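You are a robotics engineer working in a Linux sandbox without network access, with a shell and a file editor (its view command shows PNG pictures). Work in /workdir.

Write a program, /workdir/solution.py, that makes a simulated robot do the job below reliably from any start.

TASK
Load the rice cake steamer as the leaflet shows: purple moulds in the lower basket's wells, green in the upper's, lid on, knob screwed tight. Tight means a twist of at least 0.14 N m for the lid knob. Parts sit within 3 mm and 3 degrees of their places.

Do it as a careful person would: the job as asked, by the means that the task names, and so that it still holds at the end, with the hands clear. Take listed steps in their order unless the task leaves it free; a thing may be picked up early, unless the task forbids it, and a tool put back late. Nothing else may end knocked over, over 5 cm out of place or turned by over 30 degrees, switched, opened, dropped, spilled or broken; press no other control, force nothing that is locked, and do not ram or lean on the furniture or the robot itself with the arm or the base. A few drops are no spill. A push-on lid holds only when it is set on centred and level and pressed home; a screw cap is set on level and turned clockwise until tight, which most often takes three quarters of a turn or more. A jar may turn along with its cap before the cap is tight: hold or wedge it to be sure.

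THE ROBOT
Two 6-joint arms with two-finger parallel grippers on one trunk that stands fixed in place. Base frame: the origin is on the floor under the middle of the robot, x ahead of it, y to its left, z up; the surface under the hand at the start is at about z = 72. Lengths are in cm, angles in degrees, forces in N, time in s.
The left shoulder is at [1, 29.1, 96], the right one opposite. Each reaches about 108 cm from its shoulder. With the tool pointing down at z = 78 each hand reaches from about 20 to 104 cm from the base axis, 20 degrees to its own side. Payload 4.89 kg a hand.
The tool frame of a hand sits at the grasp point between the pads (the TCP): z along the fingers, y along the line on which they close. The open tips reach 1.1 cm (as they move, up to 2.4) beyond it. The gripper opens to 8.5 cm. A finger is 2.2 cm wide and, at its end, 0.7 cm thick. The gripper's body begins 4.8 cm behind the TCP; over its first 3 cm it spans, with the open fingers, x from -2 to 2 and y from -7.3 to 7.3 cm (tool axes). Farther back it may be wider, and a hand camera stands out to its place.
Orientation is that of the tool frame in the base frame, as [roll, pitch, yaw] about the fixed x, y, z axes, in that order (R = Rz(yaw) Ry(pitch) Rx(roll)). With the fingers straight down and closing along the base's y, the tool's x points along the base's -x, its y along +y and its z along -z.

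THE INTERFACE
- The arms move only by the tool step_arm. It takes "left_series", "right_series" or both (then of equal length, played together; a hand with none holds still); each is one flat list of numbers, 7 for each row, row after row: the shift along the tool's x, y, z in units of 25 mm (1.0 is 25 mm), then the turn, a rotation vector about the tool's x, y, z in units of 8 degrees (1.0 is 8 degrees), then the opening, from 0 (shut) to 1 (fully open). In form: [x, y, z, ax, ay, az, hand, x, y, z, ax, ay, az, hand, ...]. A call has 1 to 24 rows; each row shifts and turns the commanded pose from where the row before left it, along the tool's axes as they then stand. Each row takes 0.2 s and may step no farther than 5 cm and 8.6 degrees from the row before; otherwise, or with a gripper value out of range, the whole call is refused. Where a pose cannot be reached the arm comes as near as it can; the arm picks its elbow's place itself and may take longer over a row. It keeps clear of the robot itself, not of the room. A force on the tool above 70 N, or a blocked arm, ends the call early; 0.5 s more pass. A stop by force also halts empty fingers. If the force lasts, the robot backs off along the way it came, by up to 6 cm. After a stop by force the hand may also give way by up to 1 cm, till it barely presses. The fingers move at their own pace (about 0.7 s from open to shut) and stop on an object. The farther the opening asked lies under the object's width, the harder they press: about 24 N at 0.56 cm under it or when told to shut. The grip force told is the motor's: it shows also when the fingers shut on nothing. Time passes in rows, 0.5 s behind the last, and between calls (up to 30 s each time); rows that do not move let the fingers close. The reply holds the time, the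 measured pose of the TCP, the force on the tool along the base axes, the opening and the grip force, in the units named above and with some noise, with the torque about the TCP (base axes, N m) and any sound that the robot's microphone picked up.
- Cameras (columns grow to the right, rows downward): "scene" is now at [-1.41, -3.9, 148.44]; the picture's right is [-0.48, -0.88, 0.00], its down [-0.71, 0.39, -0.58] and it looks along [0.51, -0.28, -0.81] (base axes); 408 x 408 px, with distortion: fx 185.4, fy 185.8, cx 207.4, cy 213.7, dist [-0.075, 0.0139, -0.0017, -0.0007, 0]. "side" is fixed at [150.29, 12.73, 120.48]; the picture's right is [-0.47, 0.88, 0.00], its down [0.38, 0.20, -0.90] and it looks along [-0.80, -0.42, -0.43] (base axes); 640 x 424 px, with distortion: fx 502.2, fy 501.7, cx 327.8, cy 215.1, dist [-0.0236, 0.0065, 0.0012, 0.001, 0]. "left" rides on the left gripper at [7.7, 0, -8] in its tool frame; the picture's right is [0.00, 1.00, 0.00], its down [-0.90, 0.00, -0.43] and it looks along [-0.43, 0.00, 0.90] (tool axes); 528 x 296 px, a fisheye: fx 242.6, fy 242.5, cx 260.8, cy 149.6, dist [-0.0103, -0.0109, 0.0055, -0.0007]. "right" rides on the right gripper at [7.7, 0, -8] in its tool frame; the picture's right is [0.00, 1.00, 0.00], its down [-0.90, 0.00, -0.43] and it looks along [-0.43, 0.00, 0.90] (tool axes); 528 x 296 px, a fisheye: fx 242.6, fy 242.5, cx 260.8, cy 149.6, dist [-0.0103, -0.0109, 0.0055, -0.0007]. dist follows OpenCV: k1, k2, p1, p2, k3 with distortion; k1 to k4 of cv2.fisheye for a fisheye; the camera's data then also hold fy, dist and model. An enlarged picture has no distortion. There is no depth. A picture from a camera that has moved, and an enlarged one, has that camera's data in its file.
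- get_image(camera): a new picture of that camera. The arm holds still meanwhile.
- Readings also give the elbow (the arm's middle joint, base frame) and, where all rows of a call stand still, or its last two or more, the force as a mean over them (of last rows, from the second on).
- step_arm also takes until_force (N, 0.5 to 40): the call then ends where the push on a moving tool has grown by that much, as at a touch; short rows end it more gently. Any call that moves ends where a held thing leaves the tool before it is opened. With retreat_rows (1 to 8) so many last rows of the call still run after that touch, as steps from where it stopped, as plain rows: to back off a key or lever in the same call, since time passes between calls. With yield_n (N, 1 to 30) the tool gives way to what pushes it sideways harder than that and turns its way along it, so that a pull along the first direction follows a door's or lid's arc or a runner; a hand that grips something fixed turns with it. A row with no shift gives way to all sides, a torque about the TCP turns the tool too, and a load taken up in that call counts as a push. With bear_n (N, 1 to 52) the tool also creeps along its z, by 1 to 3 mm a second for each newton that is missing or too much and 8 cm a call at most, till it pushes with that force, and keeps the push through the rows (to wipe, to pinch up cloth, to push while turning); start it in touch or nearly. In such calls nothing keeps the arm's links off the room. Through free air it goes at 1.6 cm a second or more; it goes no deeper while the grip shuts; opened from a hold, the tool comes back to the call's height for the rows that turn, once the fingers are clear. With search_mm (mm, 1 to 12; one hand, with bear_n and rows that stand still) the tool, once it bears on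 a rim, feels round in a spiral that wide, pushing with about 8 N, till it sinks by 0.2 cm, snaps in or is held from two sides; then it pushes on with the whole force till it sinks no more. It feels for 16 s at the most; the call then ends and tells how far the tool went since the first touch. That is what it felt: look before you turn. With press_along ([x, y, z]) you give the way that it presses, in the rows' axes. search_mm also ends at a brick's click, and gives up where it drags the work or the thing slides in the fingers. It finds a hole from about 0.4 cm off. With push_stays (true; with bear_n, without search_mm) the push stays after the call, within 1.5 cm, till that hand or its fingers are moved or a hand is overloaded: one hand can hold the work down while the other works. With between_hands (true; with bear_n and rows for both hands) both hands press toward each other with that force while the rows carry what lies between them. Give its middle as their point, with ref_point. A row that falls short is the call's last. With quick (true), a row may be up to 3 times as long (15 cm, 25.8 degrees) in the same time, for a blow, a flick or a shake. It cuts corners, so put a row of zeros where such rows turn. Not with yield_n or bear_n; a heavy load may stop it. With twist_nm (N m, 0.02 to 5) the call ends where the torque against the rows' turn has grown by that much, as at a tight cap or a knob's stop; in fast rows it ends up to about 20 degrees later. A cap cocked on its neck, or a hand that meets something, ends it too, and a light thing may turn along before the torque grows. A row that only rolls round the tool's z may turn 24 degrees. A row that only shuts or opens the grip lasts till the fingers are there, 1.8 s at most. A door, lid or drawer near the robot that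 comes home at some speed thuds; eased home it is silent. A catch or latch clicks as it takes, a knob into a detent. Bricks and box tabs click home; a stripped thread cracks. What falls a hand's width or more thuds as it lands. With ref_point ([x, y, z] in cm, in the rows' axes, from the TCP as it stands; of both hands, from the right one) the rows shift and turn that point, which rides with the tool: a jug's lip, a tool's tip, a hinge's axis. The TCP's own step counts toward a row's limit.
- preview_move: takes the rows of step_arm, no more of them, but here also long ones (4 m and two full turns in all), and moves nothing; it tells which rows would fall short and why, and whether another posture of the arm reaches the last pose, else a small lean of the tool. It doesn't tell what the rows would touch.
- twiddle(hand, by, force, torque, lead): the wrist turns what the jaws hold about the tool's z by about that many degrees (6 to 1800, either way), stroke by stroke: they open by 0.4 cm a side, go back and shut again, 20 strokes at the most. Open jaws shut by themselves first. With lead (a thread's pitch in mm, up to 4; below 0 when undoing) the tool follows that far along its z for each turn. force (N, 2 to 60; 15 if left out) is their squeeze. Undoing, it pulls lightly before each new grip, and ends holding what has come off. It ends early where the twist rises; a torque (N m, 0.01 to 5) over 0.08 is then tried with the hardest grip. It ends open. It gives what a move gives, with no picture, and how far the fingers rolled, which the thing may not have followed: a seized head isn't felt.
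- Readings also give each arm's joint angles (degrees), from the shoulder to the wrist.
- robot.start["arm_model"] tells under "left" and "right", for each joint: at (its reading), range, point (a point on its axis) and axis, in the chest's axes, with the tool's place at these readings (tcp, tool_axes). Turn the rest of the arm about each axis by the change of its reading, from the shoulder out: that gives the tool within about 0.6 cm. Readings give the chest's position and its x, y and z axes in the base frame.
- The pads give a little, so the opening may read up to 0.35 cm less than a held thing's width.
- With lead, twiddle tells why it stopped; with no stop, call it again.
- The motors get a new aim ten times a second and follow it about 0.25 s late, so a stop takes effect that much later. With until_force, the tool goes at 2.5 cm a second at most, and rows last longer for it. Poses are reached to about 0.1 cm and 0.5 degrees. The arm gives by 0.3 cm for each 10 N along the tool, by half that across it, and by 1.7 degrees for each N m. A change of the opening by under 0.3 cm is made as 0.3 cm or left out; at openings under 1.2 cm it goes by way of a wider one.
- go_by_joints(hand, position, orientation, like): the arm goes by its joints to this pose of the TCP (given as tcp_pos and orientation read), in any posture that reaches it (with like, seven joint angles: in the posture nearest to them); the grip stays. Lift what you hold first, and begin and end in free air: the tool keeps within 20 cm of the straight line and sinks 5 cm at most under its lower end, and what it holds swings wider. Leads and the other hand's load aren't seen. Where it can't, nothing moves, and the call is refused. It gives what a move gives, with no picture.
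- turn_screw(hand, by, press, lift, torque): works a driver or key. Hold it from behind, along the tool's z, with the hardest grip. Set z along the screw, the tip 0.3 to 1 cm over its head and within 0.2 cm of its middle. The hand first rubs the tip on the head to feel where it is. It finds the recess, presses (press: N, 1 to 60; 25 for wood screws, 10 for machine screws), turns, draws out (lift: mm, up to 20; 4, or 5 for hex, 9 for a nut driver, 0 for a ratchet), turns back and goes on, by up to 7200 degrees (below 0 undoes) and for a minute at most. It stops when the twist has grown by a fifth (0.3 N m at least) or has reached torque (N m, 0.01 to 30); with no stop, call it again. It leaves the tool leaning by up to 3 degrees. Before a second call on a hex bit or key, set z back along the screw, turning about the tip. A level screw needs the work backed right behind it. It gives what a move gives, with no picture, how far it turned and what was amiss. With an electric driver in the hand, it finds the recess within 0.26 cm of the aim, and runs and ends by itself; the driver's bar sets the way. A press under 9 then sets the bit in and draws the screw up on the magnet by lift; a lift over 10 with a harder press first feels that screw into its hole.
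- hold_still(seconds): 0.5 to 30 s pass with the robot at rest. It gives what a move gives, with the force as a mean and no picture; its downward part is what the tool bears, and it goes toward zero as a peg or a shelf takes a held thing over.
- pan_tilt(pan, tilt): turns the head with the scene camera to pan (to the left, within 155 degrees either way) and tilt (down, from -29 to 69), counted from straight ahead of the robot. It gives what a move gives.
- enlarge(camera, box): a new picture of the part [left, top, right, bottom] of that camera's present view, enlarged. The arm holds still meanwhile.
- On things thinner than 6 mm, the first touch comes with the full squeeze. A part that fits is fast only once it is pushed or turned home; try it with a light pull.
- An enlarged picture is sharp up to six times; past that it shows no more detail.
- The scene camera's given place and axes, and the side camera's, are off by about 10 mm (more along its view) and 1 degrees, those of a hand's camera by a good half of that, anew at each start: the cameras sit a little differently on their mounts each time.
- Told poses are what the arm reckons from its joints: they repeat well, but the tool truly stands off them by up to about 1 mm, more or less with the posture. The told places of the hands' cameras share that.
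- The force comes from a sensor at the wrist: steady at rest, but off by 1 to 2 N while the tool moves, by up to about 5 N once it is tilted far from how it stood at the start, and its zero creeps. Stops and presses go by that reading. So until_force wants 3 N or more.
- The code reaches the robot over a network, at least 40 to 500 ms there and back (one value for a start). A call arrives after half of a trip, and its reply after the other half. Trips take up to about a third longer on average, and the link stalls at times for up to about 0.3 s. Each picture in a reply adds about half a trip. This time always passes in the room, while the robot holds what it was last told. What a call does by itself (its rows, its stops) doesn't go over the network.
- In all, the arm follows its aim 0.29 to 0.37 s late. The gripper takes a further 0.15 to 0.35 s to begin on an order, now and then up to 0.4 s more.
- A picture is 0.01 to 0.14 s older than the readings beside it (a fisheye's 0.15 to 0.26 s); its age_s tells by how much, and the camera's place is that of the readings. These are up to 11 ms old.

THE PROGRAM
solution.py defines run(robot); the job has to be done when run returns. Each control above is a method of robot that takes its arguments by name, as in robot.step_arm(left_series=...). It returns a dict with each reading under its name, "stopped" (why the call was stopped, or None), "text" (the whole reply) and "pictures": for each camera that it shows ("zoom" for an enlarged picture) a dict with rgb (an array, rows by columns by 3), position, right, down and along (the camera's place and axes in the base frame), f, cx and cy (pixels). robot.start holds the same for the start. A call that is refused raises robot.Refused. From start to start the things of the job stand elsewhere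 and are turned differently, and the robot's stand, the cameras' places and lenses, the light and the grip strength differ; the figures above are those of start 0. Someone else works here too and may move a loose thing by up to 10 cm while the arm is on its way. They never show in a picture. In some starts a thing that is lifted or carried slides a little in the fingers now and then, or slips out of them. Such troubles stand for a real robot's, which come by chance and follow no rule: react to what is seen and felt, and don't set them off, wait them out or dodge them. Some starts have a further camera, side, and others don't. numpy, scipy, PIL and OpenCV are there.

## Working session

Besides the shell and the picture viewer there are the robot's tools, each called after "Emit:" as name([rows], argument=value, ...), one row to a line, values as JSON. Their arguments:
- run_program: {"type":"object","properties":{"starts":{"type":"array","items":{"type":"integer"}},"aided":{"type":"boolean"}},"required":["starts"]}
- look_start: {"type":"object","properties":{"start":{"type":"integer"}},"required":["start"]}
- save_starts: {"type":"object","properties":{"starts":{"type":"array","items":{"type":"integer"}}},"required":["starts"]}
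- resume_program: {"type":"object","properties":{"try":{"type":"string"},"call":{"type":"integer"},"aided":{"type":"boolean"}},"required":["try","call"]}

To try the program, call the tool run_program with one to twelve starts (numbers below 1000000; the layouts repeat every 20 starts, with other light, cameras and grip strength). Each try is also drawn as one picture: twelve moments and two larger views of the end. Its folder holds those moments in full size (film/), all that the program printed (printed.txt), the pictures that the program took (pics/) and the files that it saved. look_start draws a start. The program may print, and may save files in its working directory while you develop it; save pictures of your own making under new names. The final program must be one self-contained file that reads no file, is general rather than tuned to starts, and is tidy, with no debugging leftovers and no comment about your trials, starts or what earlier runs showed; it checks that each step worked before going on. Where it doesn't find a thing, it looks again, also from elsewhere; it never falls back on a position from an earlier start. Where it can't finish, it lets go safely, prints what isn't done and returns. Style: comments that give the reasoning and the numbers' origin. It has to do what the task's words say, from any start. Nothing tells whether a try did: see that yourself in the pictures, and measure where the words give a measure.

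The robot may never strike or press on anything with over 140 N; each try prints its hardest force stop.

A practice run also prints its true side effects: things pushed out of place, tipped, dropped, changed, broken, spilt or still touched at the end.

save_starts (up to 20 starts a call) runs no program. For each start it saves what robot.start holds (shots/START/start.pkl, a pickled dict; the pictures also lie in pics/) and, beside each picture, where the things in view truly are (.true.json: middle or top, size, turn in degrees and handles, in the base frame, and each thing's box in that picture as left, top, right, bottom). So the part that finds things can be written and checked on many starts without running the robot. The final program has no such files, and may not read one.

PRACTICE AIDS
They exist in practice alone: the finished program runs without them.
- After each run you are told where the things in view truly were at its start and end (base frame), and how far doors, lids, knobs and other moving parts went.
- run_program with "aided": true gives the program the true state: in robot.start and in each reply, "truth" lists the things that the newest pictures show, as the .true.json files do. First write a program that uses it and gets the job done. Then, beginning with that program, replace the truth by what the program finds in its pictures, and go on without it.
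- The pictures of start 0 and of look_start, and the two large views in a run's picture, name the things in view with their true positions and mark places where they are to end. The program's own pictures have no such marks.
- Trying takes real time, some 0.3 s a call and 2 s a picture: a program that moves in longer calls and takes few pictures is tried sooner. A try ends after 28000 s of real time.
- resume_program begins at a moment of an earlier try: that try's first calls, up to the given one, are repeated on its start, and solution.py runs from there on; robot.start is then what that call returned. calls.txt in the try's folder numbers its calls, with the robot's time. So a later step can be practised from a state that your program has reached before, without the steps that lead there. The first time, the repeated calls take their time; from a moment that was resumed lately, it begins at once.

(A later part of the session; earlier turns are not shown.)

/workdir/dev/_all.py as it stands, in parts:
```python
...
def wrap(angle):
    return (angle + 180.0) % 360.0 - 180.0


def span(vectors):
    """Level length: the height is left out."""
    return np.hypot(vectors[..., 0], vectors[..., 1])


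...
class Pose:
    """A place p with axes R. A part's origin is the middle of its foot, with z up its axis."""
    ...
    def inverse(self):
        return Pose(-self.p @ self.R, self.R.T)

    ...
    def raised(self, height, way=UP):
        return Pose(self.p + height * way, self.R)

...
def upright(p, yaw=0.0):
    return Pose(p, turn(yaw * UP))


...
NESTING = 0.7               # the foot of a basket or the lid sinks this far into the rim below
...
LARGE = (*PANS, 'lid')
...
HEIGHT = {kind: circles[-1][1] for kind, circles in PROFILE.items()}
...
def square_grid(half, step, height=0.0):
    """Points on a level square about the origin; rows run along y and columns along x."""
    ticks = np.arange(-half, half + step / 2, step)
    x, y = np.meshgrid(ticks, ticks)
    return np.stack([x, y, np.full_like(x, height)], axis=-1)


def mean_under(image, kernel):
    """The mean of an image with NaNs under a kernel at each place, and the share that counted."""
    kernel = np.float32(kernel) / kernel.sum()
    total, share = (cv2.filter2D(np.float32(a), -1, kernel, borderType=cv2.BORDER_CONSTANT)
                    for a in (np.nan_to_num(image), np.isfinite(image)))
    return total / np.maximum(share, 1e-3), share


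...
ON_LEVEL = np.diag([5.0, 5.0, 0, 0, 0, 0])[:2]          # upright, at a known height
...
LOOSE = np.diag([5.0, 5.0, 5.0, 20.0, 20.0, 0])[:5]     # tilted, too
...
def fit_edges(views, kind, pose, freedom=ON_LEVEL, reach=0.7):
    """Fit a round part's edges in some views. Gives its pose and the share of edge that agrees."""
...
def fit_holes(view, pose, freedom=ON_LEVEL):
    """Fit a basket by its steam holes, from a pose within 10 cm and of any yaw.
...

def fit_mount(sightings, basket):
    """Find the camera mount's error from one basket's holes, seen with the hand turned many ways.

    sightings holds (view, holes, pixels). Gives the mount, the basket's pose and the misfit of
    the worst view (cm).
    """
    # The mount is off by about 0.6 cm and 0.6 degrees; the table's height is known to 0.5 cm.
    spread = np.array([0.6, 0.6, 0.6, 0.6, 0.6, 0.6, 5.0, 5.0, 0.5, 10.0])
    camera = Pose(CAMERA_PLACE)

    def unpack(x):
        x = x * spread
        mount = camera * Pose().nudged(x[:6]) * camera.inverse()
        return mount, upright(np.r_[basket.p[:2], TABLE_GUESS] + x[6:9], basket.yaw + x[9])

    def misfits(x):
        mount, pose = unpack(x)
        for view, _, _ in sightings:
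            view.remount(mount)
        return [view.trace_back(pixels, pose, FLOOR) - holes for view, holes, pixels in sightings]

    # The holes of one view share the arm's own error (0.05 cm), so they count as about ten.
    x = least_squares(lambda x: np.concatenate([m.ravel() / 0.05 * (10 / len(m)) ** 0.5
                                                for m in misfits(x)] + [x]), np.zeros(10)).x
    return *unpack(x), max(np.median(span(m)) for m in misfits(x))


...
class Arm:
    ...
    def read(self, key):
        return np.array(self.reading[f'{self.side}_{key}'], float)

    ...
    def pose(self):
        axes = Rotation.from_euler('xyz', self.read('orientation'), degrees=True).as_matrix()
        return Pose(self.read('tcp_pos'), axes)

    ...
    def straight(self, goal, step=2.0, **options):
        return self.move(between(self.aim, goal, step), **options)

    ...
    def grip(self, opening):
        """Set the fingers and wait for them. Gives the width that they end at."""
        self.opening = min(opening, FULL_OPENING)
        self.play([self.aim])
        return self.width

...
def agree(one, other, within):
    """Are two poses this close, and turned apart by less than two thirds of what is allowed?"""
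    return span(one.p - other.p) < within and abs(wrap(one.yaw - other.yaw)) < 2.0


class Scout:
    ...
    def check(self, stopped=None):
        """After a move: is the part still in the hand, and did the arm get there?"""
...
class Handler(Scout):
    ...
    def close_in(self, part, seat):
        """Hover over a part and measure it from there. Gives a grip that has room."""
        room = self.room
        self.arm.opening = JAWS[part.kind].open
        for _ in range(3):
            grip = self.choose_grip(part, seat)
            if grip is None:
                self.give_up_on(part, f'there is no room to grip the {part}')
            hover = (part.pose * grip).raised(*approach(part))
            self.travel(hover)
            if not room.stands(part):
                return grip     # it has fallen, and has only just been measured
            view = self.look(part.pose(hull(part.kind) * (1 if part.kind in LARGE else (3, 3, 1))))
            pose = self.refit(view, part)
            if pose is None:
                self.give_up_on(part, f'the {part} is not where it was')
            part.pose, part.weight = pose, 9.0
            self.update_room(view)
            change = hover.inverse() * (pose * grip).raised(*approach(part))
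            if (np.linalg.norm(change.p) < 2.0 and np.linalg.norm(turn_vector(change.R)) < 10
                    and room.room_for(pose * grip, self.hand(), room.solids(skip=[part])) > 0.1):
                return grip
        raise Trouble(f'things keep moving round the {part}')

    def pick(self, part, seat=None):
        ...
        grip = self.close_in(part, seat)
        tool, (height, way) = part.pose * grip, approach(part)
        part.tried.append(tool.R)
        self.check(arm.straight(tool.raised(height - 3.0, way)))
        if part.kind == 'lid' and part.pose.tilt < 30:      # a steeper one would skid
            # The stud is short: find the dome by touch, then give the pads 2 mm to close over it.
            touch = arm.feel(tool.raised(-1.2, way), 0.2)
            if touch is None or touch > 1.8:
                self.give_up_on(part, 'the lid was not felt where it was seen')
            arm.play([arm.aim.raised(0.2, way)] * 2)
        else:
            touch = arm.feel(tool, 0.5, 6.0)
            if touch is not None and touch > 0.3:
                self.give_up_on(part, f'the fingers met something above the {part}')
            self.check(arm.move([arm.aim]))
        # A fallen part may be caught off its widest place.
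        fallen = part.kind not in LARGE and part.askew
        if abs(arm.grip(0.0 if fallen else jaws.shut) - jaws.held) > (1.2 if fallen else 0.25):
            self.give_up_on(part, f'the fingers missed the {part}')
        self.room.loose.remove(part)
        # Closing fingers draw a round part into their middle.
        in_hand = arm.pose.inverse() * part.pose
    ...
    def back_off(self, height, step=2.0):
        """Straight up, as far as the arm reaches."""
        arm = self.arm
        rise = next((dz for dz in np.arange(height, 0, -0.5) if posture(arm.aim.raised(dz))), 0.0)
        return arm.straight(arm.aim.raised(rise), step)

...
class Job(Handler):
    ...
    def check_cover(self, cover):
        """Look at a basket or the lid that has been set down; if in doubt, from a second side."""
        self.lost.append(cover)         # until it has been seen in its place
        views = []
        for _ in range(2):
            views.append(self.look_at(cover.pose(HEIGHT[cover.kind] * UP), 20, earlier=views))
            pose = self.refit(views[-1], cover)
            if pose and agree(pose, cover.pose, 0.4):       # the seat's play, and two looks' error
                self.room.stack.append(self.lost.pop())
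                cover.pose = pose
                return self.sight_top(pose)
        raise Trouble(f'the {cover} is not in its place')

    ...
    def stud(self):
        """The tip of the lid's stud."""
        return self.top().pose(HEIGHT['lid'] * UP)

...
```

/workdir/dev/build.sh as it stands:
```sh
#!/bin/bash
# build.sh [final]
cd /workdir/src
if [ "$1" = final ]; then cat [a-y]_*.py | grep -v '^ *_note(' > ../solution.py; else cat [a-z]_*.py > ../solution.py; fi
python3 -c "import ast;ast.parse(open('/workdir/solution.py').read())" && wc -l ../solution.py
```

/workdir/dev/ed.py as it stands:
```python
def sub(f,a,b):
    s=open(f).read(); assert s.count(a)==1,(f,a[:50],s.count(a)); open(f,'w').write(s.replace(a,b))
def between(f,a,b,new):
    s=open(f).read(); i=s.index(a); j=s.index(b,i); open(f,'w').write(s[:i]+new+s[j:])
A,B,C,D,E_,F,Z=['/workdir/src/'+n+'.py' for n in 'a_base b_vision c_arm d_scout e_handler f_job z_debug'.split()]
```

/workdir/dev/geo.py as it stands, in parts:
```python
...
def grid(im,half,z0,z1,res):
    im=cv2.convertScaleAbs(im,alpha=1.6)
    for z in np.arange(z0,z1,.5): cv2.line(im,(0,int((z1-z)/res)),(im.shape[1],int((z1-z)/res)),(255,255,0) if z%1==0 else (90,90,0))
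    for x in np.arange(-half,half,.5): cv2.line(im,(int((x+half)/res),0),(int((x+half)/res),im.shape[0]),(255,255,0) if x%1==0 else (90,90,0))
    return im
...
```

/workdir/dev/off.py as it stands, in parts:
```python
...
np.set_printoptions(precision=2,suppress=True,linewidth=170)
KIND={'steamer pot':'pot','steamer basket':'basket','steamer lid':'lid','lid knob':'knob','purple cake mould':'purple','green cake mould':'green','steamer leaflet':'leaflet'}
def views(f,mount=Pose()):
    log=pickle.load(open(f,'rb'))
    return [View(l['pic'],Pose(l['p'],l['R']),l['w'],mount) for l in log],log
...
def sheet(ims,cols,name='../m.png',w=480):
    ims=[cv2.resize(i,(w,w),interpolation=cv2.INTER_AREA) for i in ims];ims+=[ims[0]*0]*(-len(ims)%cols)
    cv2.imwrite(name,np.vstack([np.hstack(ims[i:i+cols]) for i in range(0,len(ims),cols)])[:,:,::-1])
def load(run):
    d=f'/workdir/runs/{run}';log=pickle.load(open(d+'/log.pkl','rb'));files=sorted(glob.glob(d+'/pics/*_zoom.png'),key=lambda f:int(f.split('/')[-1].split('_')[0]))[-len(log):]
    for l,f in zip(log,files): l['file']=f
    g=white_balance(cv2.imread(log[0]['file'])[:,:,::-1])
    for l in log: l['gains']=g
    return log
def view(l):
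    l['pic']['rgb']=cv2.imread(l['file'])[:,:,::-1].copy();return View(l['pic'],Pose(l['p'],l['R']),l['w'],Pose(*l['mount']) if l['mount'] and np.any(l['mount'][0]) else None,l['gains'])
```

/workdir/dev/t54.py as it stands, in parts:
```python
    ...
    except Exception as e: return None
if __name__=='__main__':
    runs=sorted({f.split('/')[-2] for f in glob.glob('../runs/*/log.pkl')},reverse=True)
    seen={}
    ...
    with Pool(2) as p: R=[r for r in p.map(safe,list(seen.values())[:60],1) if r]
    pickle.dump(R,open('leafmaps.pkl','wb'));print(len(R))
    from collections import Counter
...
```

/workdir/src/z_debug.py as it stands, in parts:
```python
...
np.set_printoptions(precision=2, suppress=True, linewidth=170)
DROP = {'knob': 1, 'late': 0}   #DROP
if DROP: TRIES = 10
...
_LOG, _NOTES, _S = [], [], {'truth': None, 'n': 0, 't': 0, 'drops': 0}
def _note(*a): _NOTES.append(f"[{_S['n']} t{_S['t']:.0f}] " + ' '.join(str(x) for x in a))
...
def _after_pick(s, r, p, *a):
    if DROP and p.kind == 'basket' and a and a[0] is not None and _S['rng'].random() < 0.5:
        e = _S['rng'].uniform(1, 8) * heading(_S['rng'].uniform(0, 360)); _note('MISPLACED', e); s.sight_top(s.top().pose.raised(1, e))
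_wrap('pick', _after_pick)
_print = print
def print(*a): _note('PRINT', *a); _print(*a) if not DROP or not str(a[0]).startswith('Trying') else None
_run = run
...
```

```bash
cd /workdir; for s in 414 420 421 422 423; do echo == $s; sed -n '/DROPPED/,$p' runs/047_start$s/notes.txt | cut -c1-170 | head -14; done
```

```text
== 414
[285 t542] DROPPED knob 34 34 0 [ 69.86 -33.84  90.39]
[287 t545] PRINT Trying again: the knob slipped from the fingers.
[299 t563]   refine knob [ 67.61 -33.54  88.22] 0 -> [ 68.33 -33.21  87.78] 6.4 0.97
[299 t563] tracked knob [ 69.89 -33.84  96.72] -> [(array([ 68.22, -33.11,  89.12]), 'err [ 0.02 -0.01  0.12] tilt 6.4/5')] 1
[301 t566] refit lid err [-0.06  0.    0.17] tilt 0.0/0
[307 t576] picked knob [ 68.33 -33.21  87.78] err [ 0.02 -0.01  0.12] tilt 6.4/5 [-0.04  0.01  3.68] 0.5 3.28
[312 t592] lowered 0.0 [ 0.05 -0.04  0.  ] [ 0.4  0.2 -0.2]
[322 t608]   knob outlines [(np.float64(0.07), 0), (np.float64(0.14), 160), (np.float64(0.16), 100), (np.float64(0.14), 114), (np.float64(0.16), 101), (np.float64(0.16), 
[322 t608] tracked knob [ 58.84 -24.17  73.48] -> [(array([ 58.86, -24.2 ,  73.47]), 'err [-0.04 -0.    0.07] tilt 0.0/0')] 1
[324 t611] refit lid err [-0.02  0.03  0.17] tilt 0.0/0
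[331 t624] picked knob [ 58.84 -24.18  72.12] err [-0.06  0.02  0.07] tilt 0.0/0 [-0.01  0.    3.7 ] 0.1 3.28
[333 t629] held knob True [0.07 0.01 3.73] 0.1 err [ 0.03 -0.13  0.13] tilt 0.2/0
[336 t634] lowered -0.13 [ 0.03  0.03 -0.13] [1.1 0.  0.8]
[371 t739] STOP stopped in row 5 (right hand): the torque grew by the amount asked; the commande [] [69.83, -33.92, 91.52] 3.2
== 420
[276 t565] DROPPED knob 33 33 0 [ 71.84 -32.63  90.23]
[278 t568] PRINT Trying again: the knob slipped from the fingers.
[290 t588]   refine knob [ 70.15 -33.65  88.1 ] 0 -> [ 70.74 -33.42  87.64] 0.5 0.98
[290 t588] tracked knob [ 71.85 -32.62  96.61] -> [(array([ 70.73, -33.41,  88.99]), 'err [-0.07  0.09 -0.11] tilt 0.5/0')] 1
[292 t590] refit lid err [-0.06 -0.    0.05] tilt 0.0/0
[298 t603] picked knob [ 70.74 -33.42  87.64] err [-0.07  0.09 -0.11] tilt 0.5/0 [ 0.   -0.01  3.63] 0.3 3.2
[302 t613] lowered -0.05 [-0.01  0.05 -0.05] [-0.1  1.   0.3]
[313 t634]   knob outlines [(np.float64(0.06), 0), (np.float64(0.1), 174), (np.float64(0.16), 87), (np.float64(0.17), 90), (np.float64(0.15), 118), (np.float64(0.17), 89)
[313 t634] tracked knob [ 60.66 -22.43  73.3 ] -> [(array([ 60.59, -22.39,  73.35]), 'err [-0.11  0.01 -0.05] tilt 0.0/0')] 1
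[315 t638] refit lid err [-0.06  0.03  0.05] tilt 0.0/0
[322 t652] picked knob [ 60.59 -22.42  72.  ] err [-0.11 -0.02 -0.05] tilt 0.0/0 [0.03 0.   3.62] 0.1 3.29
[324 t657] held knob True [0.09 0.02 3.63] 0.1 err [ 0.04 -0.02 -0.01] tilt 0.2/0
[327 t663] lowered -0.22 [ 0.04 -0.04 -0.22] [ 0.2  1.1 -0.3]
[362 t779] STOP stopped in row 5 (right hand): the torque grew by the amount asked; the commande [] [72.03, -32.57, 91.16] 3.29
== 421
[327 t578] DROPPED knob 35 35 0 [ 75.   -33.04  90.35]
[329 t582] PRINT Trying again: the knob slipped from the fingers.
[337 t594] tracked knob [ 75.01 -33.    96.69] -> [] 0
[361 t627] tracked knob [35.63 -6.57 74.72] -> [] 0
[380 t660] tracked knob [21.23 -8.99 74.72] -> [] 0
[393 t683] tracked knob [ 81.14 -35.91  90.82] -> [] 0
[393 t683] PRINT Trying again: no knob was found.
[419 t718] tracked knob [35.62 -6.89 74.72] -> [] 0
[431 t734] PRINT Trying again: no knob was found.
[451 t762] tracked knob [35.74 -6.54 74.72] -> [] 0
[470 t795] tracked knob [21.55 -9.09 74.72] -> [] 0
[476 t803] PRINT Trying again: no knob was found.
[502 t840] tracked knob [35.74 -6.6  74.72] -> [] 0
[521 t869] tracked knob [ 80.99 -35.91  90.82] -> [] 0
== 422
[301 t537] DROPPED knob 15 15 0 [ 71.81 -32.8   90.33]
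[303 t540] PRINT Trying again: the knob slipped from the fingers.
[317 t559] tracked knob [ 71.81 -32.8   96.69] -> [] 0
[327 t578]   knob outlines [(np.float64(0.03), 178), (np.float64(0.15), 71), (np.float64(0.08), 4), (np.float64(0.18), 70), (np.float64(0.17), 70), (np.float64(0.16), 70)
[327 t578] tracked knob [ 36.98 -34.07  74.73] -> [(array([ 37.17, -34.25,  73.43]), 'err [-0.03 -0.05  0.03] tilt 178.1/180')] 1
[331 t583] PRINT Trying again: there is no place to look from.
[339 t597] picked knob [ 37.21 -34.28  74.78] err [-0.03 -0.05  0.03] tilt 178.1/180 [ 0.96 -0.02  1.05] 124.3 3.28
[343 t608] lowered -0.09 [-0.02 -0.06 -0.09] [-1.1 -1.3  1. ]
[353 t625]   knob outlines [(np.float64(0.12), 83), (np.float64(0.12), 83), (np.float64(0.21), 81), (np.float64(0.21), 81), (np.float64(0.27), 170), (np.float64(0.23), 75
[353 t625] tracked knob [ 49.23 -29.4   73.62] -> [(array([ 49.11, -29.99,  73.6 ]), 'err [-0.19 -0.29  0.1 ] tilt 83.1/70')] 1
[359 t638] picked knob [ 48.51 -31.19  73.44] err [-0.19 -0.29  0.1 ] tilt 83.1/70 [ 1.08 -0.12  3.43] 29.3 3.2
[363 t648] lowered -0.11 [ 0.04  0.04 -0.11] [-0.4 -0.4  0.6]
[373 t665]   knob outlines [(np.float64(0.05), 1), (np.float64(0.09), 165), (np.float64(0.12), 99), (np.float64(0.15), 94), (np.float64(0.16), 83), (np.float64(0.13), 125
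[373 t665] tracked knob [ 49.3  -29.3   73.33] -> [(array([ 49.44, -28.53,  73.38]), 'err [-0.06 -0.03 -0.02] tilt 0.0/0')] 1
== 423
[320 t613] DROPPED knob 35 35 0 [ 72.02 -32.64  90.31]
[322 t616] PRINT Trying again: the knob slipped from the fingers.
[336 t636]   refine knob [ 68.74 -31.93  88.19] 0 -> [ 70.66 -28.26  95.61] 4.7 0.24
[336 t636]   outlines [(np.float64(0.49), 114), (np.float64(0.49), 114), (np.float64(0.49), 71), (np.float64(0.5), 71), (np.float64(0.75), 134), (np.float64(0.77), 41)]
[336 t636]   refine knob [ 67.92 -31.07  87.19] 41 -> [ 68.52 -28.79  92.52] 35.8 0.16
[336 t636]   refine knob [ 67.62 -30.7   86.56] 15 -> [ 68.61 -30.05  90.22] 46.8 0.1
[336 t636] tracked knob [ 72.04 -32.65  96.65] -> [(array([ 65.29, -33.2 ,  81.42]), 'err [-37.91 -73.8   79.82] tilt 114.5/90')] 1
[336 t636] PRINT Trying again: there is no room to grip the knob.
[355 t669] tracked knob [ 65.29 -33.2   81.42] -> [] 0
[373 t697] tracked knob [35.75 -6.72 74.79] -> [] 0
[399 t734]   refine knob [ 75.01 -36.07  88.19] 0 -> [ 82.24 -31.7  105.  ] 9.7 0.0
[399 t734]   outlines [(np.float64(0.72), 67), (np.float64(0.76), 68), (np.float64(0.85), 100), (np.float64(0.88), 138), (np.float64(0.99), 23), (np.float64(1.03), 51)]
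[399 t734]   refine knob [ 78.36 -30.52  95.16] 67 -> [ 83.02 -31.01 106.6 ] 10.6 0.0
[399 t734]   refine knob [ 78.36 -30.6   94.94] 68 -> [ 79.02 -31.02  95.01] 68.1 0.11
```

```bash
cd /workdir; grep -n "MISPLACED\|PRINT" runs/047_start421/notes.txt | head -8 | cut -c1-150; cd dev; cat > t55.py <<'E'
from off import *
for f in sorted(glob.glob('../runs/*/log.pkl')):
    run=f.split('/')[-2]
    try: L=pickle.load(open(f,'rb'))
    except Exception: continue
    last=None
    for l in L:
        T=[t for t in l['truth'] or [] if t['name']=='steamer pot']
        if not T: continue
        c=np.array(T[0]['centre'])
        if last is not None and span(c-last[0])>0.5: print(run,last[1],l['n'],l['tag'],(c-last[0]).round(1),round(wrap(T[0]['yaw']-last[2])),'held',l.get('held') and l['held'][0],'stack',sum(p[3] for p in l['parts'] if len(p)>3))
        last=c,l['n'],T[0]['yaw']
E
python3 t55.py
```

```text
7:[34 t86] MISPLACED [ 3.96 -0.78  0.  ]
22:[82 t169] PRINT Trying again: the fingers missed the purple mould.
58:[193 t350] MISPLACED [ 5.95 -3.29  0.  ]
104:[329 t582] PRINT Trying again: the knob slipped from the fingers.
109:[393 t683] PRINT Trying again: no knob was found.
111:[431 t734] PRINT Trying again: no knob was found.
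114:[476 t803] PRINT Trying again: no knob was found.
117:[521 t869] PRINT Trying again: no knob was found.Traceback (most recent call last):
  File "/workdir/dev/t55.py", line 12, in <module>
    last=c,l['n'],T[0]['yaw']
           ~^^^^^
KeyError: 'n'
```

```bash
cd /workdir/dev; sed -i "s/    last=None/    last=None\n    if not L or 'n' not in L[0]: continue/" t55.py; python3 t55.py; sed -n 56,72p ../runs/047_start421/notes.txt | cut -c1-170
cat > t56.py <<'E'
from off import *
D=[]
for f in sorted(glob.glob('../runs/*/notes.txt')):
    s=open(f).read().split('\n')
    if any('DROPPED' in l for l in s): continue
    import re
    for i,l in enumerate(s):
        if 'missed the' in l or 'not where it was' in l or 'was not felt where' in l or 'met something' in l:
            t=[m for m in s[i:i+12] if ' tracked ' in m]
            if t:
                v=re.findall(r'\[\s*(-?[\d.]+),?\s+(-?[\d.]+),?\s+(-?[\d.]+)\s*\]',t[0])
                if len(v)>1: D.append((round(float(span(np.array(v[0],float)-np.array(v[1],float))),1),t[0].split()[3]))
print(sorted(D))
E
python3 t56.py
```

```text
024_start129 328 335 place_cover/measure_held [-6.4 -6.6  4.8] 4 held lid stack 13
024_start129 335 337 place_cover/measure_held [ 0.7  0.1 -0.3] -1 held lid stack 13
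024_start129 337 349 find/track_down [ 2.7  2.4 -4.5] 6 held None stack 13
030_start130 27 41 find/track_down [7.7 2.7 0. ] -4 held None stack 1
031_start130 27 41 find/track_down [-0.6  0.   0. ] 0 held None stack 1
034_start204 258 267 find/track_down [-3.2 -0.6  0. ] 0 held None stack 13
034_start204 274 283 find/track_down [-0.8 -0.2  0. ] 0 held None stack 13
034_start206 138 146 find/track_down [-3.  -0.4  0. ] -1 held None stack 7
034_start206 151 159 find/track_down [-2.2 -0.3  0. ] 0 held None stack 7
034_start206 164 172 find/track_down [-1.2 -0.2  0. ] 0 held None stack 7
034_start209 150 158 find/track_down [-2.7 -0.8  0. ] 0 held None stack 7
034_start209 162 169 find/track_down [-1.9  0.   0. ] -3 held None stack 7
034_start209 173 180 find/track_down [-1.   0.1  0. ] -2 held None stack 7
044_start320 117 124 place_cover/measure_held [-2.5  0.3  0. ] 2 held basket stack 1
044_start320 279 286 place_cover/measure_held [0.8 0.1 0. ] 0 held basket stack 7
044_start320 324 333 find/track_down [ 1.6 -1.5  0. ] 1 held None stack 8
047_start421 188 195 place_cover/measure_held [ 3.  -0.5  0. ] 2 held basket stack 7
[188 t340] refit basket err [0.09 0.08 0.02] tilt 0.0/0 yaw 0.4
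[193 t350] picked basket [ 48.49 -32.72  72.02] err [0.09 0.08 0.02] tilt 0.0/0 yaw 0.4 [-0.08 -8.3   4.26] 0.0 0.41
[193 t350] MISPLACED [ 5.95 -3.29  0.  ]
[195 t354] held basket True [-0.07 -8.21  4.42] 0.6 err [ 0.03  0.08 -0.09] tilt 0.6/1 yaw 0.0
[198 t359] lowered 0.62 [ 0.05 -0.03  0.62] [ 0.5  0.1 -1.6]
[201 t363] refit basket err [-0.04  0.14  0.02] tilt 0.0/0 yaw 0.1
[203 t365] held basket True [-0.08 -8.21  4.46] 0.6 err [ 0.08  0.05 -0.1 ] tilt 0.0/0 yaw 0.1
[206 t372] lowered -0.12 [ 0.04 -0.03 -0.12] [ 0.9  0.6 -1.5]
[211 t377] refit basket err [0.05 0.06 0.02] tilt 0.0/0 yaw 0.1
[218 t390] picked green [ 78.01 -19.25  72.02] err [0.01 0.05 0.02] tilt 0.0/0 [0.36 0.   4.03] 6.2 3.75
[220 t393] refit basket err [0.03 0.03 0.02] tilt 0.0/0 yaw 0.1
[221 t393] held green True [0.39 0.07 4.04] 6.2 err [ 0.02  0.08 -0.04] tilt 0.1/0
[224 t400] lowered -0.0 [ 0.01 -0.04 -0.  ] [0.4 0.5 1.1]
[233 t415] picked green [ 46.29 -11.92  72.02] err [-0.01 -0.02  0.02] tilt 0.0/0 [0.05 0.   3.92] 0.3 3.81
[235 t419] refit basket err [0.01 0.03 0.02] tilt 0.0/0 yaw 0.1
[236 t419] held green True [0.07 0.08 3.91] 0.3 err [-0.09  0.05  0.02] tilt 0.2/0
[239 t427] lowered 0.05 [0.07 0.01 0.05] [ 0.4 -0.2  0.9]
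[(0.0, 'lid'), (0.0, 'lid'), (0.0, 'lid'), (0.0, 'lid'), (5.0, 'lid'), (5.0, 'lid'), (5.5, 'green'), (5.6, 'lid'), (5.8, 'green'), (6.0, 'lid'), (6.3, 'purple'), (6.3, 'purple'), (6.6, 'lid'), (6.7, 'purple'), (6.7, 'purple'), (7.2, 'green'), (8.1, 'green'), (8.3, 'purple'), (8.6, 'green'), (8.8, 'basket'), (8.8, 'green'), (9.0, 'purple'), (9.1, 'purple'), (9.3, 'green'), (9.3, 'purple'), (9.4, 'purple'), (9.5, 'green'), (9.6, 'purple'), (9.7, 'lid'), (10.1, 'green'), (38.9, 'knob'), (102.0, 'lid')]
```

```bash
cd /workdir/dev; cat > t57.py <<'E'
from off import *
from multiprocessing import Pool
cv2.setNumThreads(1)
def one(run):
    out=[]
    try: L=load(run)
    except Exception: return out
    for l in L:
        if not l.get('tag','').endswith('check_cover') or not l['truth']: continue
        st=[p for p in l['parts'] if p[3] and p[0] in LARGE]; kind='lid' if len(st)==3 else 'basket'
        top=Pose(st[-1][1],st[-1][2]);guess=top.raised(HEIGHT[st[-1][0]]-NESTING);v=view(l)
        T=[t for t in l['truth'] if KIND.get(t['name'])==kind];t=min(T,key=lambda t:np.linalg.norm(t['centre']-guess.p-(0,0,2)))
        if kind=='basket': pose,h,_=fit_holes(v,guess,LOOSE);sup=len(h)/100
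        else:
            lev,s0=fit_edges([v],kind,guess,ON_LEVEL,1.5); pose,sup=fit_edges([v],kind,lev,LOOSE,0.7)
        out.append((run,kind,round(pose.tilt,1),t['tilt'],round(pose.p[2]-guess.p[2],2),round(sup,2)))
    return out
if __name__=='__main__':
    runs=sorted({f.split('/')[-2] for f in glob.glob('../runs/04[0-9]*/log.pkl')})
    with Pool(2) as p: R=sum(p.map(one,runs,1),[])
    for kind in ('basket','lid'):
        A=np.array([r[2:] for r in R if r[1]==kind and r[3]<1.5]);print(kind,len(A),'mean',A.mean(0),'sd',A.std(0),'min',A.min(0),'max',A.max(0))
    print([r for r in R if r[3]>=1.5])
E
OMP_NUM_THREADS=1 python3 t57.py; grep -n "^LOOSE\|^ON_LEVEL\|^ANY_HEIGHT\|^DOWNWARD" ../src/*.py
cat > t58.py <<'E'
from off import *
from multiprocessing import Pool
cv2.setNumThreads(1)
R=pickle.load(open('leafmaps.pkl','rb'))
step=.4;along,across=np.moveaxis(square_grid(24.0,step)[...,:2],-1,0);grid=square_grid(56.,step);W=21
def kern(fd,sd): return ((np.abs(along)<W)&(across>.3)&(across<fd),(np.abs(along)<W)&(across<-.3)&(across>-sd),(np.abs(along)>W+.5)&(np.abs(across+.7)<1))
VAR=[(2,3)]
def one(r):
    run,(tp,ty),maps,_=r;res=[]
    for pot,paper in maps:
        paper=np.float32(paper);paper[span(grid)<9.5]=np.nan;m=(len(grid)-1)/2
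        for front,sheet_,ends in [kern(*v) for v in VAR]:
            good=bad=0;best=None
            for yaw in np.arange(-60,61,2.):
                im=cv2.warpAffine(paper,cv2.getRotationMatrix2D((m,m),yaw,1.),paper.shape,flags=cv2.INTER_NEAREST,borderValue=np.nan)
                inner,shown=mean_under(im,sheet_);sc=(inner*shown-mean_under(im,front)[0]-.3*mean_under(im,ends)[0])*(grid[...,1]<0)*(span(grid)<30)
                P=upright(pot,yaw)(grid);e=upright(tp,ty).inverse()(P);ok=(abs(e[...,1])<4)&(abs(e[...,0])<12)&(abs(wrap(yaw-ty))<9)
                if ok.any() and sc[ok].max()>good: good=sc[ok].max();best=np.r_[e[ok][sc[ok].argmax()][:2],wrap(yaw-ty)]
                bad=max(bad,sc[~ok].max())
            res.append(np.r_[good,bad,best])
    return res
if __name__=='__main__':
    with Pool(2) as p: A=np.array(p.map(one,R,1))
    for k in range(A.shape[1]): print(k,'min',A[:,k].min(0),'max',A[:,k].max(0),'least margin',np.sort(A[:,k,0]-A[:,k,1])[:4])
E
OMP_NUM_THREADS=1 timeout 400 python3 t58.py
```

```text
basket 20 mean [0.16 0.   0.   1.73] sd [0.07 0.   0.02 0.04] min [ 0.    0.   -0.04  1.65] max [0.3  0.   0.05 1.79]
lid 8 mean [0.31 0.   0.02 0.89] sd [0.16 0.   0.06 0.06] min [ 0.1   0.   -0.11  0.79] max [0.6  0.   0.09 1.  ]
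[('047_start415', 'basket', np.float64(8.1), 8, np.float64(0.42), 1.79)]
../src/b_vision.py:131:ON_LEVEL = np.diag([5.0, 5.0, 0, 0, 0, 0])[:2]          # upright, at a known height
../src/b_vision.py:132:ANY_HEIGHT = np.diag([5.0, 5.0, 5.0, 0, 0, 0])[:3]      # upright
../src/b_vision.py:133:LOOSE = np.diag([5.0, 5.0, 5.0, 20.0, 20.0, 0])[:5]     # tilted, too
../src/b_vision.py:134:DOWNWARD = np.diag([0.02, 0.02, 1.0, 0, 0, 0])[:3]      # upright, and only its height in doubt
0 min [ 0.62  0.35 -2.89 -1.62 -2.  ] max [0.98 0.58 2.97 0.9  2.  ] least margin [0.19 0.21 0.21 0.21]
1 min [ 0.67  0.36 -0.04 -0.52 -1.  ] max [0.99 0.58 1.67 0.06 2.  ] least margin [0.24 0.25 0.25 0.26]
2 min [ 0.73  0.35  0.32 -0.58  0.  ] max [0.99 0.59 1.72 0.08 2.  ] least margin [0.23 0.26 0.27 0.27]
```

```bash
cd /workdir/dev; python3 - <<'E'
from ed import *
sub(B,'''def fit_mount(sightings, basket):
''','''def seen_tilt(view, kind, pose):
    """How far a basket or the lid at about this pose is off level; good to 0.6 degrees."""
    if kind == 'basket':
        return fit_holes(view, pose, LOOSE)[0].tilt
    return fit_edges([view], kind, pose, LOOSE)[0].tilt


def fit_mount(sightings, basket):
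''')
sub(F,'''            if pose and agree(pose, cover.pose, 0.4):       # the seat's play, and two looks' error
''','''            # 0.4 cm are the seat's play and two looks' error. With its foot on the rim at one
            # side, it would be tilted by 2.4 degrees or more.
            if pose and agree(pose, cover.pose, 0.4) and seen_tilt(views[-1], cover.kind, pose) < 2:
''')
sub(Z,"DROP = {'knob': 1, 'late': 0}   #DROP","DROP = {'onstud': 1, 'misplace': 1.1}   #DROP")
sub(Z,'''    if DROP and p.kind == 'basket' and a and a[0] is not None and _S['rng'].random() < 0.5:
        e = _S['rng'].uniform(1, 8) * heading''','''    if DROP.get('misplace') and p.kind == 'basket' and a and a[0] is not None and not _S.get('mis'):
        _S['mis'] = 1; e = DROP['misplace'] * heading''')
sub(Z,"_print = print\n",'''_lower = Job.lower
def _dropping_lower(self, tool, *a):
    if DROP.get('onstud') and self.held.kind == 'knob' and not _S.get('onstud') and span(tool.p - self.stud()) < 3:
        _S['onstud'] = 1; self.arm.straight(tool.raised(_S['rng'].uniform(0.3, 1.5))); self.arm.grip(4.6); _note('DROPPED on stud'); self.back_off(5); self.arm.grip(0); self.check()
    return _lower(self, tool, *a)
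Job.lower = _dropping_lower
_print = print
''')
E
./build.sh
```

```text
2173 ../solution.py
```

Emit:
run_program(starts=[415,421,423,424], aided=true)

```text
start 415: the program ran to its end; ended at 875 s after 418 calls; force stops 0; side effects: none; picture: runs/048_start415/film.png
truly, at the start (base frame, cm): steamer pot middle [72.0, -27.7, 74.7], turned -180.0 degrees; steamer basket middle [95.2, -30.9, 74.4], turned 142.0 degrees; purple cake mould middle [81.9, -7.3, 73.4], turned -15.0 degrees; purple cake mould middle [91.8, -11.8, 73.4], turned -141.0 degrees; purple cake mould middle [77.6, -15.2, 73.4], turned 70.0 degrees; purple cake mould middle [51.7, -13.2, 73.4], turned -92.0 degrees; purple cake mould middle [66.8, -13.2, 73.4], turned 12.0 degrees; steamer basket middle [48.5, -30.9, 74.4], turned -142.0 degrees; green cake mould middle [58.6, -7.4, 73.4], turned -129.0 degrees; green cake mould middle [44.1, -6.7, 73.4], turned 174.0 degrees; green cake mould middle [34.9, -13.7, 73.4], turned -164.0 degrees; green cake mould middle [30.2, -24.7, 73.4], turned -70.0 degrees; green cake mould middle [74.1, -7.6, 73.4], turned 139.0 degrees; steamer lid middle [107.6, -15.2, 73.9], turned 176.0 degrees; lid knob middle [31.4, -36.5, 73.4], turned 157.0 degrees; steamer leaflet middle [72.8, -49.4, 85.3], turned -180.0 degrees
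truly, at the end (base frame, cm): steamer pot middle [72.0, -27.7, 74.7], turned 180.0 degrees; steamer basket middle [72.1, -27.6, 79.1], turned -180.0 degrees; purple cake mould middle [76.5, -29.1, 78.5], turned 37.0 degrees; purple cake mould middle [72.1, -32.3, 78.5], turned -161.0 degrees; purple cake mould middle [74.8, -24.0, 78.5], turned 50.0 degrees; purple cake mould middle [67.6, -29.2, 78.5], turned 142.0 degrees; purple cake mould middle [69.3, -23.9, 78.5], turned 66.0 degrees; steamer basket middle [72.1, -27.7, 83.2], turned -180.0 degrees; green cake mould middle [76.5, -29.1, 82.6], turned -70.0 degrees; green cake mould middle [74.8, -24.0, 82.6], turned -117.0 degrees; green cake mould middle [69.3, -23.9, 82.6], turned -104.0 degrees; green cake mould middle [67.6, -29.1, 82.6], turned 170.0 degrees; green cake mould middle [72.1, -32.3, 82.6], turned 110.0 degrees; steamer lid middle [72.1, -27.7, 86.8], turned 174.0 degrees; lid knob middle [72.1, -27.7, 89.1], turned 72.0 degrees; steamer leaflet middle [72.8, -49.4, 85.3], turned -180.0 degrees
The knob is tight at 0.28 N m.
The steamer is loaded and closed.

start 421: the program ran to its end; ended at 708 s after 380 calls; force stops 0; side effects: none; picture: runs/048_start421/film.png
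truly, at the start (base frame, cm): steamer pot middle [72.0, -32.7, 74.7], turned -180.0 degrees; steamer basket middle [95.5, -35.7, 74.4], turned 140.0 degrees; purple cake mould middle [62.0, -12.8, 73.4], turned 79.0 degrees; purple cake mould middle [78.5, -13.0, 73.4], turned -64.0 degrees; purple cake mould middle [94.4, -12.8, 73.4], turned -48.0 degrees; purple cake mould middle [68.3, -18.7, 73.4], turned -180.0 degrees; purple cake mould middle [55.5, -13.1, 73.4], turned -83.0 degrees; steamer basket middle [48.4, -32.8, 74.4], turned -149.0 degrees; green cake mould middle [29.9, -16.9, 73.4], turned 10.0 degrees; green cake mould middle [78.0, -19.3, 73.4], turned 97.0 degrees; green cake mould middle [30.3, -38.1, 73.4], turned -104.0 degrees; green cake mould middle [46.3, -11.9, 73.4], turned -9.0 degrees; green cake mould middle [30.1, -31.0, 73.4], turned -36.0 degrees; steamer lid middle [109.2, -20.0, 73.9], turned -179.0 degrees; lid knob middle [37.3, -15.2, 73.4], turned -79.0 degrees; steamer leaflet middle [72.0, -53.8, 85.3], turned -180.0 degrees
truly, at the end (base frame, cm): steamer pot middle [72.0, -32.7, 74.7], turned 180.0 degrees; steamer basket middle [72.2, -32.7, 79.1], turned 180.0 degrees; purple cake mould middle [69.5, -28.9, 78.5], turned 170.0 degrees; purple cake mould middle [76.6, -34.1, 78.5], turned 176.0 degrees; purple cake mould middle [72.2, -37.2, 78.5], turned -98.0 degrees; purple cake mould middle [74.9, -28.9, 78.5], turned 110.0 degrees; purple cake mould middle [67.9, -34.1, 78.5], turned -33.0 degrees; steamer basket middle [72.3, -32.7, 83.2], turned 180.0 degrees; green cake mould middle [75.0, -28.9, 82.6], turned 80.0 degrees; green cake mould middle [72.2, -37.3, 82.6], turned 77.0 degrees; green cake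 mould middle [67.8, -34.1, 82.6], turned -74.0 degrees; green cake mould middle [76.7, -34.2, 82.6], turned 51.0 degrees; green cake mould middle [69.6, -28.9, 82.6], turned -136.0 degrees; steamer lid middle [72.3, -32.7, 86.8], turned -170.0 degrees; lid knob middle [72.3, -32.7, 89.1], turned -148.0 degrees; steamer leaflet middle [72.0, -53.8, 85.3], turned -180.0 degrees
The knob is tight at 0.24 N m.
The steamer is loaded and closed.

start 423: the program ran to its end; ended at 1292 s after 770 calls; force stops 0; side effects: none; picture: runs/048_start423/film.png
truly, at the start (base frame, cm): steamer pot middle [72.0, -32.7, 74.7], turned -180.0 degrees; steamer basket middle [95.2, -35.9, 74.4], turned 142.0 degrees; purple cake mould middle [87.8, -12.7, 73.4], turned -118.0 degrees; purple cake mould middle [90.0, -18.9, 73.4], turned 180.0 degrees; purple cake mould middle [59.0, -11.8, 73.4], turned -173.0 degrees; purple cake mould middle [67.1, -11.7, 73.4], turned 172.0 degrees; purple cake mould middle [72.7, -19.3, 73.4], turned 172.0 degrees; steamer basket middle [47.7, -35.6, 74.4], turned -147.0 degrees; green cake mould middle [39.3, -14.0, 73.4], turned 130.0 degrees; green cake mould middle [55.1, -18.2, 73.4], turned -47.0 degrees; green cake mould middle [30.0, -22.8, 73.4], turned -15.0 degrees; green cake mould middle [30.7, -33.1, 73.4], turned 175.0 degrees; green cake mould middle [74.7, -11.4, 73.4], turned 165.0 degrees; steamer lid middle [108.7, -17.8, 73.9], turned 178.0 degrees; lid knob middle [45.8, -14.9, 73.4], turned -131.0 degrees
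truly, at the end (base frame, cm): steamer pot middle [72.0, -32.7, 74.7], turned -180.0 degrees; steamer basket middle [72.1, -32.7, 79.1], turned -180.0 degrees; purple cake mould middle [76.5, -34.1, 78.5], turned 132.0 degrees; purple cake mould middle [72.2, -37.4, 78.5], turned 159.0 degrees; purple cake mould middle [67.7, -34.2, 78.5], turned -123.0 degrees; purple cake mould middle [69.4, -29.0, 78.5], turned -128.0 degrees; purple cake mould middle [74.9, -28.9, 78.5], turned 132.0 degrees; steamer basket middle [72.1, -32.7, 83.2], turned 180.0 degrees; green cake mould middle [74.9, -29.0, 82.6], turned -170.0 degrees; green cake mould middle [76.6, -34.1, 82.6], turned 13.0 degrees; green cake mould middle [69.4, -29.0, 82.6], turned 55.0 degrees; green cake mould middle [67.8, -34.1, 82.6], turned 46.0 degrees; green cake mould middle [72.1, -37.4, 82.6], turned 135.0 degrees; steamer lid middle [72.2, -32.7, 86.8], turned 168.0 degrees; lid knob middle [122.9, -35.5, 72.5], turned 73.0 degrees; steamer leaflet middle [77.7, -54.7, 85.3], turned -180.0 degrees
Stopped: no knob was found. Not done: the knob.

start 424: the program ran to its end; ended at 659 s after 334 calls; force stops 0; side effects: none; picture: runs/048_start424/film.png
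truly, at the start (base frame, cm): steamer pot middle [72.0, -32.7, 74.7], turned -180.0 degrees; steamer basket middle [96.5, -35.2, 74.4], turned 140.0 degrees; purple cake mould middle [72.6, -12.1, 73.4], turned -112.0 degrees; purple cake mould middle [93.3, -16.4, 73.4], turned 138.0 degrees; purple cake mould middle [75.7, -19.2, 73.4], turned -58.0 degrees; purple cake mould middle [84.5, -12.8, 73.4], turned -98.0 degrees; purple cake mould middle [55.5, -15.8, 73.4], turned -162.0 degrees; steamer basket middle [48.5, -35.9, 74.4], turned -142.0 degrees; green cake mould middle [30.9, -14.0, 73.4], turned 138.0 degrees; green cake mould middle [62.2, -12.6, 73.4], turned 119.0 degrees; green cake mould middle [43.5, -18.0, 73.4], turned 152.0 degrees; green cake mould middle [30.7, -32.2, 73.4], turned -80.0 degrees; green cake mould middle [39.2, -10.8, 73.4], turned 150.0 degrees; steamer lid middle [107.2, -19.7, 73.9], turned -180.0 degrees; lid knob middle [28.9, -23.8, 73.4], turned -107.0 degrees; steamer leaflet middle [72.0, -53.8, 85.3], turned -180.0 degrees
truly, at the end (base frame, cm): steamer pot middle [72.1, -32.7, 74.7], turned 180.0 degrees; steamer basket middle [72.1, -32.6, 79.1], turned 180.0 degrees; purple cake mould middle [69.4, -28.9, 78.5], turned -52.0 degrees; purple cake mould middle [72.2, -37.2, 78.5], turned 117.0 degrees; purple cake mould middle [75.0, -28.9, 78.5], turned -88.0 degrees; purple cake mould middle [76.6, -34.1, 78.5], turned 142.0 degrees; purple cake mould middle [67.8, -34.1, 78.5], turned -107.0 degrees; steamer basket middle [72.1, -32.7, 83.2], turned 180.0 degrees; green cake mould middle [69.5, -28.8, 82.6], turned 17.0 degrees; green cake mould middle [72.2, -37.3, 82.6], turned 159.0 degrees;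 green cake mould middle [74.9, -28.8, 82.6], turned -138.0 degrees; green cake mould middle [67.8, -34.0, 82.6], turned -20.0 degrees; green cake mould middle [76.6, -34.1, 82.6], turned -140.0 degrees; steamer lid middle [72.2, -32.6, 86.8], turned 175.0 degrees; lid knob middle [72.2, -32.6, 89.1], turned -176.0 degrees; steamer leaflet middle [72.0, -53.8, 85.3], turned -180.0 degrees
The knob is tight at 0.22 N m.
The steamer is loaded and closed.
```

```bash
cd /workdir; for s in 415 421 423 424; do echo == $s; grep -A6 MISPL runs/048_start$s/notes.txt | cut -c1-140 | grep -v "held\|picked"; sed -n '/DROPPED/,$p' runs/048_start$s/notes.txt | cut -c1-170 | head -8; done; cat dev/slips.py | head -30
```

```text
== 415
[34 t94] MISPLACED [1.01 0.44 0.  ]
[39 t103] lowered 0.35 [ 0.03 -0.02  0.35] [ 0.7  0.6 -0.2]
[42 t107] refit pot None
[44 t111] refit pot None
[46 t116] refit pot err [-0.07  0.04  0.03] tilt 0.0/0 yaw 0.2
[48 t120] refit pot err [-0.05  0.06  0.03] tilt 0.0/0 yaw 0.2
[356 t722] DROPPED on stud
[358 t725] PRINT Trying again: the knob slipped from the fingers.
[370 t746]   refine knob [ 71.36 -27.9   88.13] 0 -> [ 71.96 -27.64  88.11] 0.2 0.99
[370 t746] tracked knob [ 72.05 -27.66  95.57] -> [(array([ 71.95, -27.64,  89.46]), 'err [-0.05  0.06 -0.04] tilt 0.2/0')] 1
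[372 t750] refit lid err [-0.06  0.06  0.08] tilt 0.0/0
[407 t859] STOP stopped in row 4 (right hand): the torque grew by the amount asked; the commande [] [72.08, -27.65, 91.18] 3.28
[408 t860] screwed 0.27999999999999997 [ 0.17 -0.    2.35] [0.01 0.13 0.29]
[413 t867] refit lid err [-0.02 -0.03  0.08] tilt 0.0/0
== 421
[34 t85] MISPLACED [-0.74  0.81  0.  ]
[39 t93] lowered 0.61 [-0.03 -0.05  0.61] [ 0.1  0.3 -1.4]
[42 t96] refit pot err [0.2  0.08 0.02] tilt 0.0/0 yaw 0.2
[47 t105] lowered -0.09 [-0.04 -0.03 -0.09] [0.3 0.5 0.3]
[52 t111] refit basket err [-0.01  0.04  0.02] tilt 0.0/0 yaw 0.3
[320 t570] DROPPED on stud
[322 t574] PRINT Trying again: the knob slipped from the fingers.
[332 t587]   refine knob [ 71.64 -32.54  88.12] 0 -> [ 72.18 -32.64  88.13] 0.5 0.99
[332 t587] tracked knob [ 72.17 -32.6   95.95] -> [(array([ 72.19, -32.64,  89.48]), 'err [-0.01  0.06 -0.02] tilt 0.5/0')] 1
[334 t589] refit lid err [0.03 0.08 0.07] tilt 0.0/0
[369 t695] STOP stopped in row 4 (right hand): the torque grew by the amount asked; the commande [] [72.21, -32.6, 91.24] 3.21
[370 t696] screwed 0.24 [0.03 0.   2.39] [0.   0.15 0.25]
[375 t702] refit lid err [0.02 0.09 0.07] tilt 0.0/0
== 423
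[34 t88] MISPLACED [0.69 0.86 0.  ]
[39 t96] lowered 0.43 [ 0.02 -0.03  0.43] [ 1.   0.3 -0.6]
[42 t100] refit pot err [ 0.17 -0.11  0.03] tilt 0.0/0 yaw 0.1
[47 t109] lowered 0.28 [-0.01 -0.01  0.28] [ 0.8  0.2 -2.1]
[52 t115] refit basket err [-0.   -0.12  0.03] tilt 0.0/0 yaw 0.4
[292 t537] DROPPED on stud
[294 t540] PRINT Trying again: the knob slipped from the fingers.
[308 t560]   refine knob [ 68.98 -31.94  88.13] 0 -> [ 73.82 -24.38 107.38] 26.8 0.0
[308 t560]   outlines [(np.float64(0.43), 114), (np.float64(0.43), 113), (np.float64(0.44), 111), (np.float64(0.45), 69), (np.float64(0.45), 70), (np.float64(0.66), 36)]
[308 t560]   refine knob [ 67.02 -29.38  87.3 ] 69 -> [ 74.91 -23.65 107.73] 11.0 0.0
[308 t560]   refine knob [ 68.06 -31.5   87.08] 36 -> [ 68.34 -29.99  90.26] 39.9 0.2
[308 t560]   refine knob [ 67.77 -30.96  86.69] 14 -> [ 72.97 -23.52 105.47] 17.8 0.0
[308 t560] tracked knob [ 72.2  -32.74  96.48] -> [(array([ 67.16, -30.88,  87.11]), 'err [-55.74   4.62  14.61] tilt 113.9/72')] 1
== 424
[34 t90] MISPLACED [0.02 1.1  0.  ]
[39 t99] lowered 0.43 [-0.02 -0.03  0.43] [ 0.2 -0.2 -0.8]
[42 t103] refit pot err [ 0.16 -0.    0.12] tilt 0.0/0 yaw -0.2
[47 t113] lowered -0.04 [-0.   -0.04 -0.04] [ 0.5 -0.4  0.3]
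[52 t119] refit basket err [ 0.05 -0.06  0.12] tilt 0.0/0 yaw -0.1
[269 t506] DROPPED on stud
[271 t509] PRINT Trying again: the knob slipped from the fingers.
[286 t537]   refine knob [ 71.65 -32.96  88.22] 0 -> [ 72.16 -32.67  88.23] 1.4 1.0
[286 t537] tracked knob [ 72.19 -32.73  96.57] -> [(array([ 72.16, -32.64,  89.58]), 'err [ 0.06 -0.04  0.08] tilt 1.4/0')] 1
[288 t539] refit lid err [ 0.13 -0.05  0.17] tilt 0.0/0
[323 t645] STOP stopped in row 3 (right hand): the torque grew by the amount asked; the commande [] [72.18, -32.68, 91.46] 3.17
[324 t646] screwed 0.22 [-0.04 -0.02  2.53] [-0.04  0.07  0.22]
[329 t652] refit lid err [ 0.02 -0.06  0.17] tilt 0.0/0
from off import *
import re,os
seen=set();tot=0
for d in sorted(glob.glob('/workdir/runs/0*_start*')):
    src=open(d+'/solution.py').read() if os.path.exists(d+'/solution.py') else ''
    if re.search(r"^DROP = \{'",src,re.M) or 'PUSH = 1' in src or not os.path.exists(d+'/printed.txt'): continue
    P=open(d+'/printed.txt').read()
    if 'The steamer is loaded' not in P and 'Stopped' not in P: continue
    tot+=1
    if 'slipped' not in P: continue
    kinds=re.findall(r'the (\w+)(?: mould)? slipped',P);info=''
    if os.path.exists(d+'/notes.txt'):
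        N=open(d+'/notes.txt').read().split('\n')
        for i,l in enumerate(N):
            if 'PRINT' in l and 'slipped' in l:
                pk=(['picked x [0]']+[x for x in N[:i] if 'picked' in x])[-1];tr=[x for x in N[i:] if 'tracked' in x]
                info+=' from '+re.search(r'picked \w+ (\[.*?\])',pk)[1]+(' at '+re.search(r'tracked \w+ (\[.*?\])',tr[0])[1]+' '+(re.search(r'array\((\[.*?\])',tr[0]) or ['',''])[1]+(re.search(r'/(\d+)',tr[0]) or ['',''])[0] if tr else '')
    print(d.split('/')[-1],kinds,'OK' if 'loaded' in P else 'FAIL',re.sub(r'\.\d+','',info).replace('  ',' '))
print(tot)
```

```bash
cd /workdir/dev; python3 slips.py | cut -c1-170; python3 - <<'E'
from off import *
L=load('048_start423');ls=[l for l in L if 294<l['n']<=308]
sheet([view(l) and cv2.convertScaleAbs(l['pic']['rgb'],alpha=1.2) for l in ls],4,w=360)
E
```

```text
019_start3 ['knob'] FAIL  from [ 38 -18 71]
020_start2 ['lid'] FAIL  from [ 99 -18 72] at [ 71 -32 87] [ 72, -32, 87]/0
020_start3 ['knob'] FAIL  from [ 45 -14 71] at [ 82 -21  82] [ 76, -28, 88]/64
021_start12 ['knob'] OK  from [ 29 -28 72. ] at [ 55 -31 81] [ 53 , -31, 73]/0
021_start3 ['basket'] FAIL  from [108 -17 71] at [ 47 -35  78] [ 47, -35, 75]/0
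023_start111 ['knob'] OK  from [ 36 -12 72] at [ 57 -24 84] [ 52, -21, 73]/0
035_start218 ['basket', 'lid'] OK  from [0] at [ 96 -30  78] [ 96, -30, 74]/0 from [ 28 -17 72] at [ 99 -17 78] [ 99, -17, 73]/0
038_start207 ['lid'] OK  from [105 -18 72 ] at [ 80 -16 90] [ 79, -16 , 74]/0
038_start214 ['lid'] OK  from [ 29 -21 72] at [107 -19 78 ] [106, -18, 74]/0
039_start249 ['lid'] OK  from [ 99 -16  72] at [ 81 -11  88] [ 83, -14, 74. ]/0
041_start263 ['lid'] OK  from [100 -18 72] at [ 89 -17 80 ] [ 96, -17, 73]/0
042_start301 ['basket'] OK 
042_start309 ['lid'] OK 
043_start223 ['lid'] OK  from [ 59 -11 72] at [108 -17 78] [108, -17, 74]/0
045_start415 ['knob', 'knob'] FAIL 
134
```

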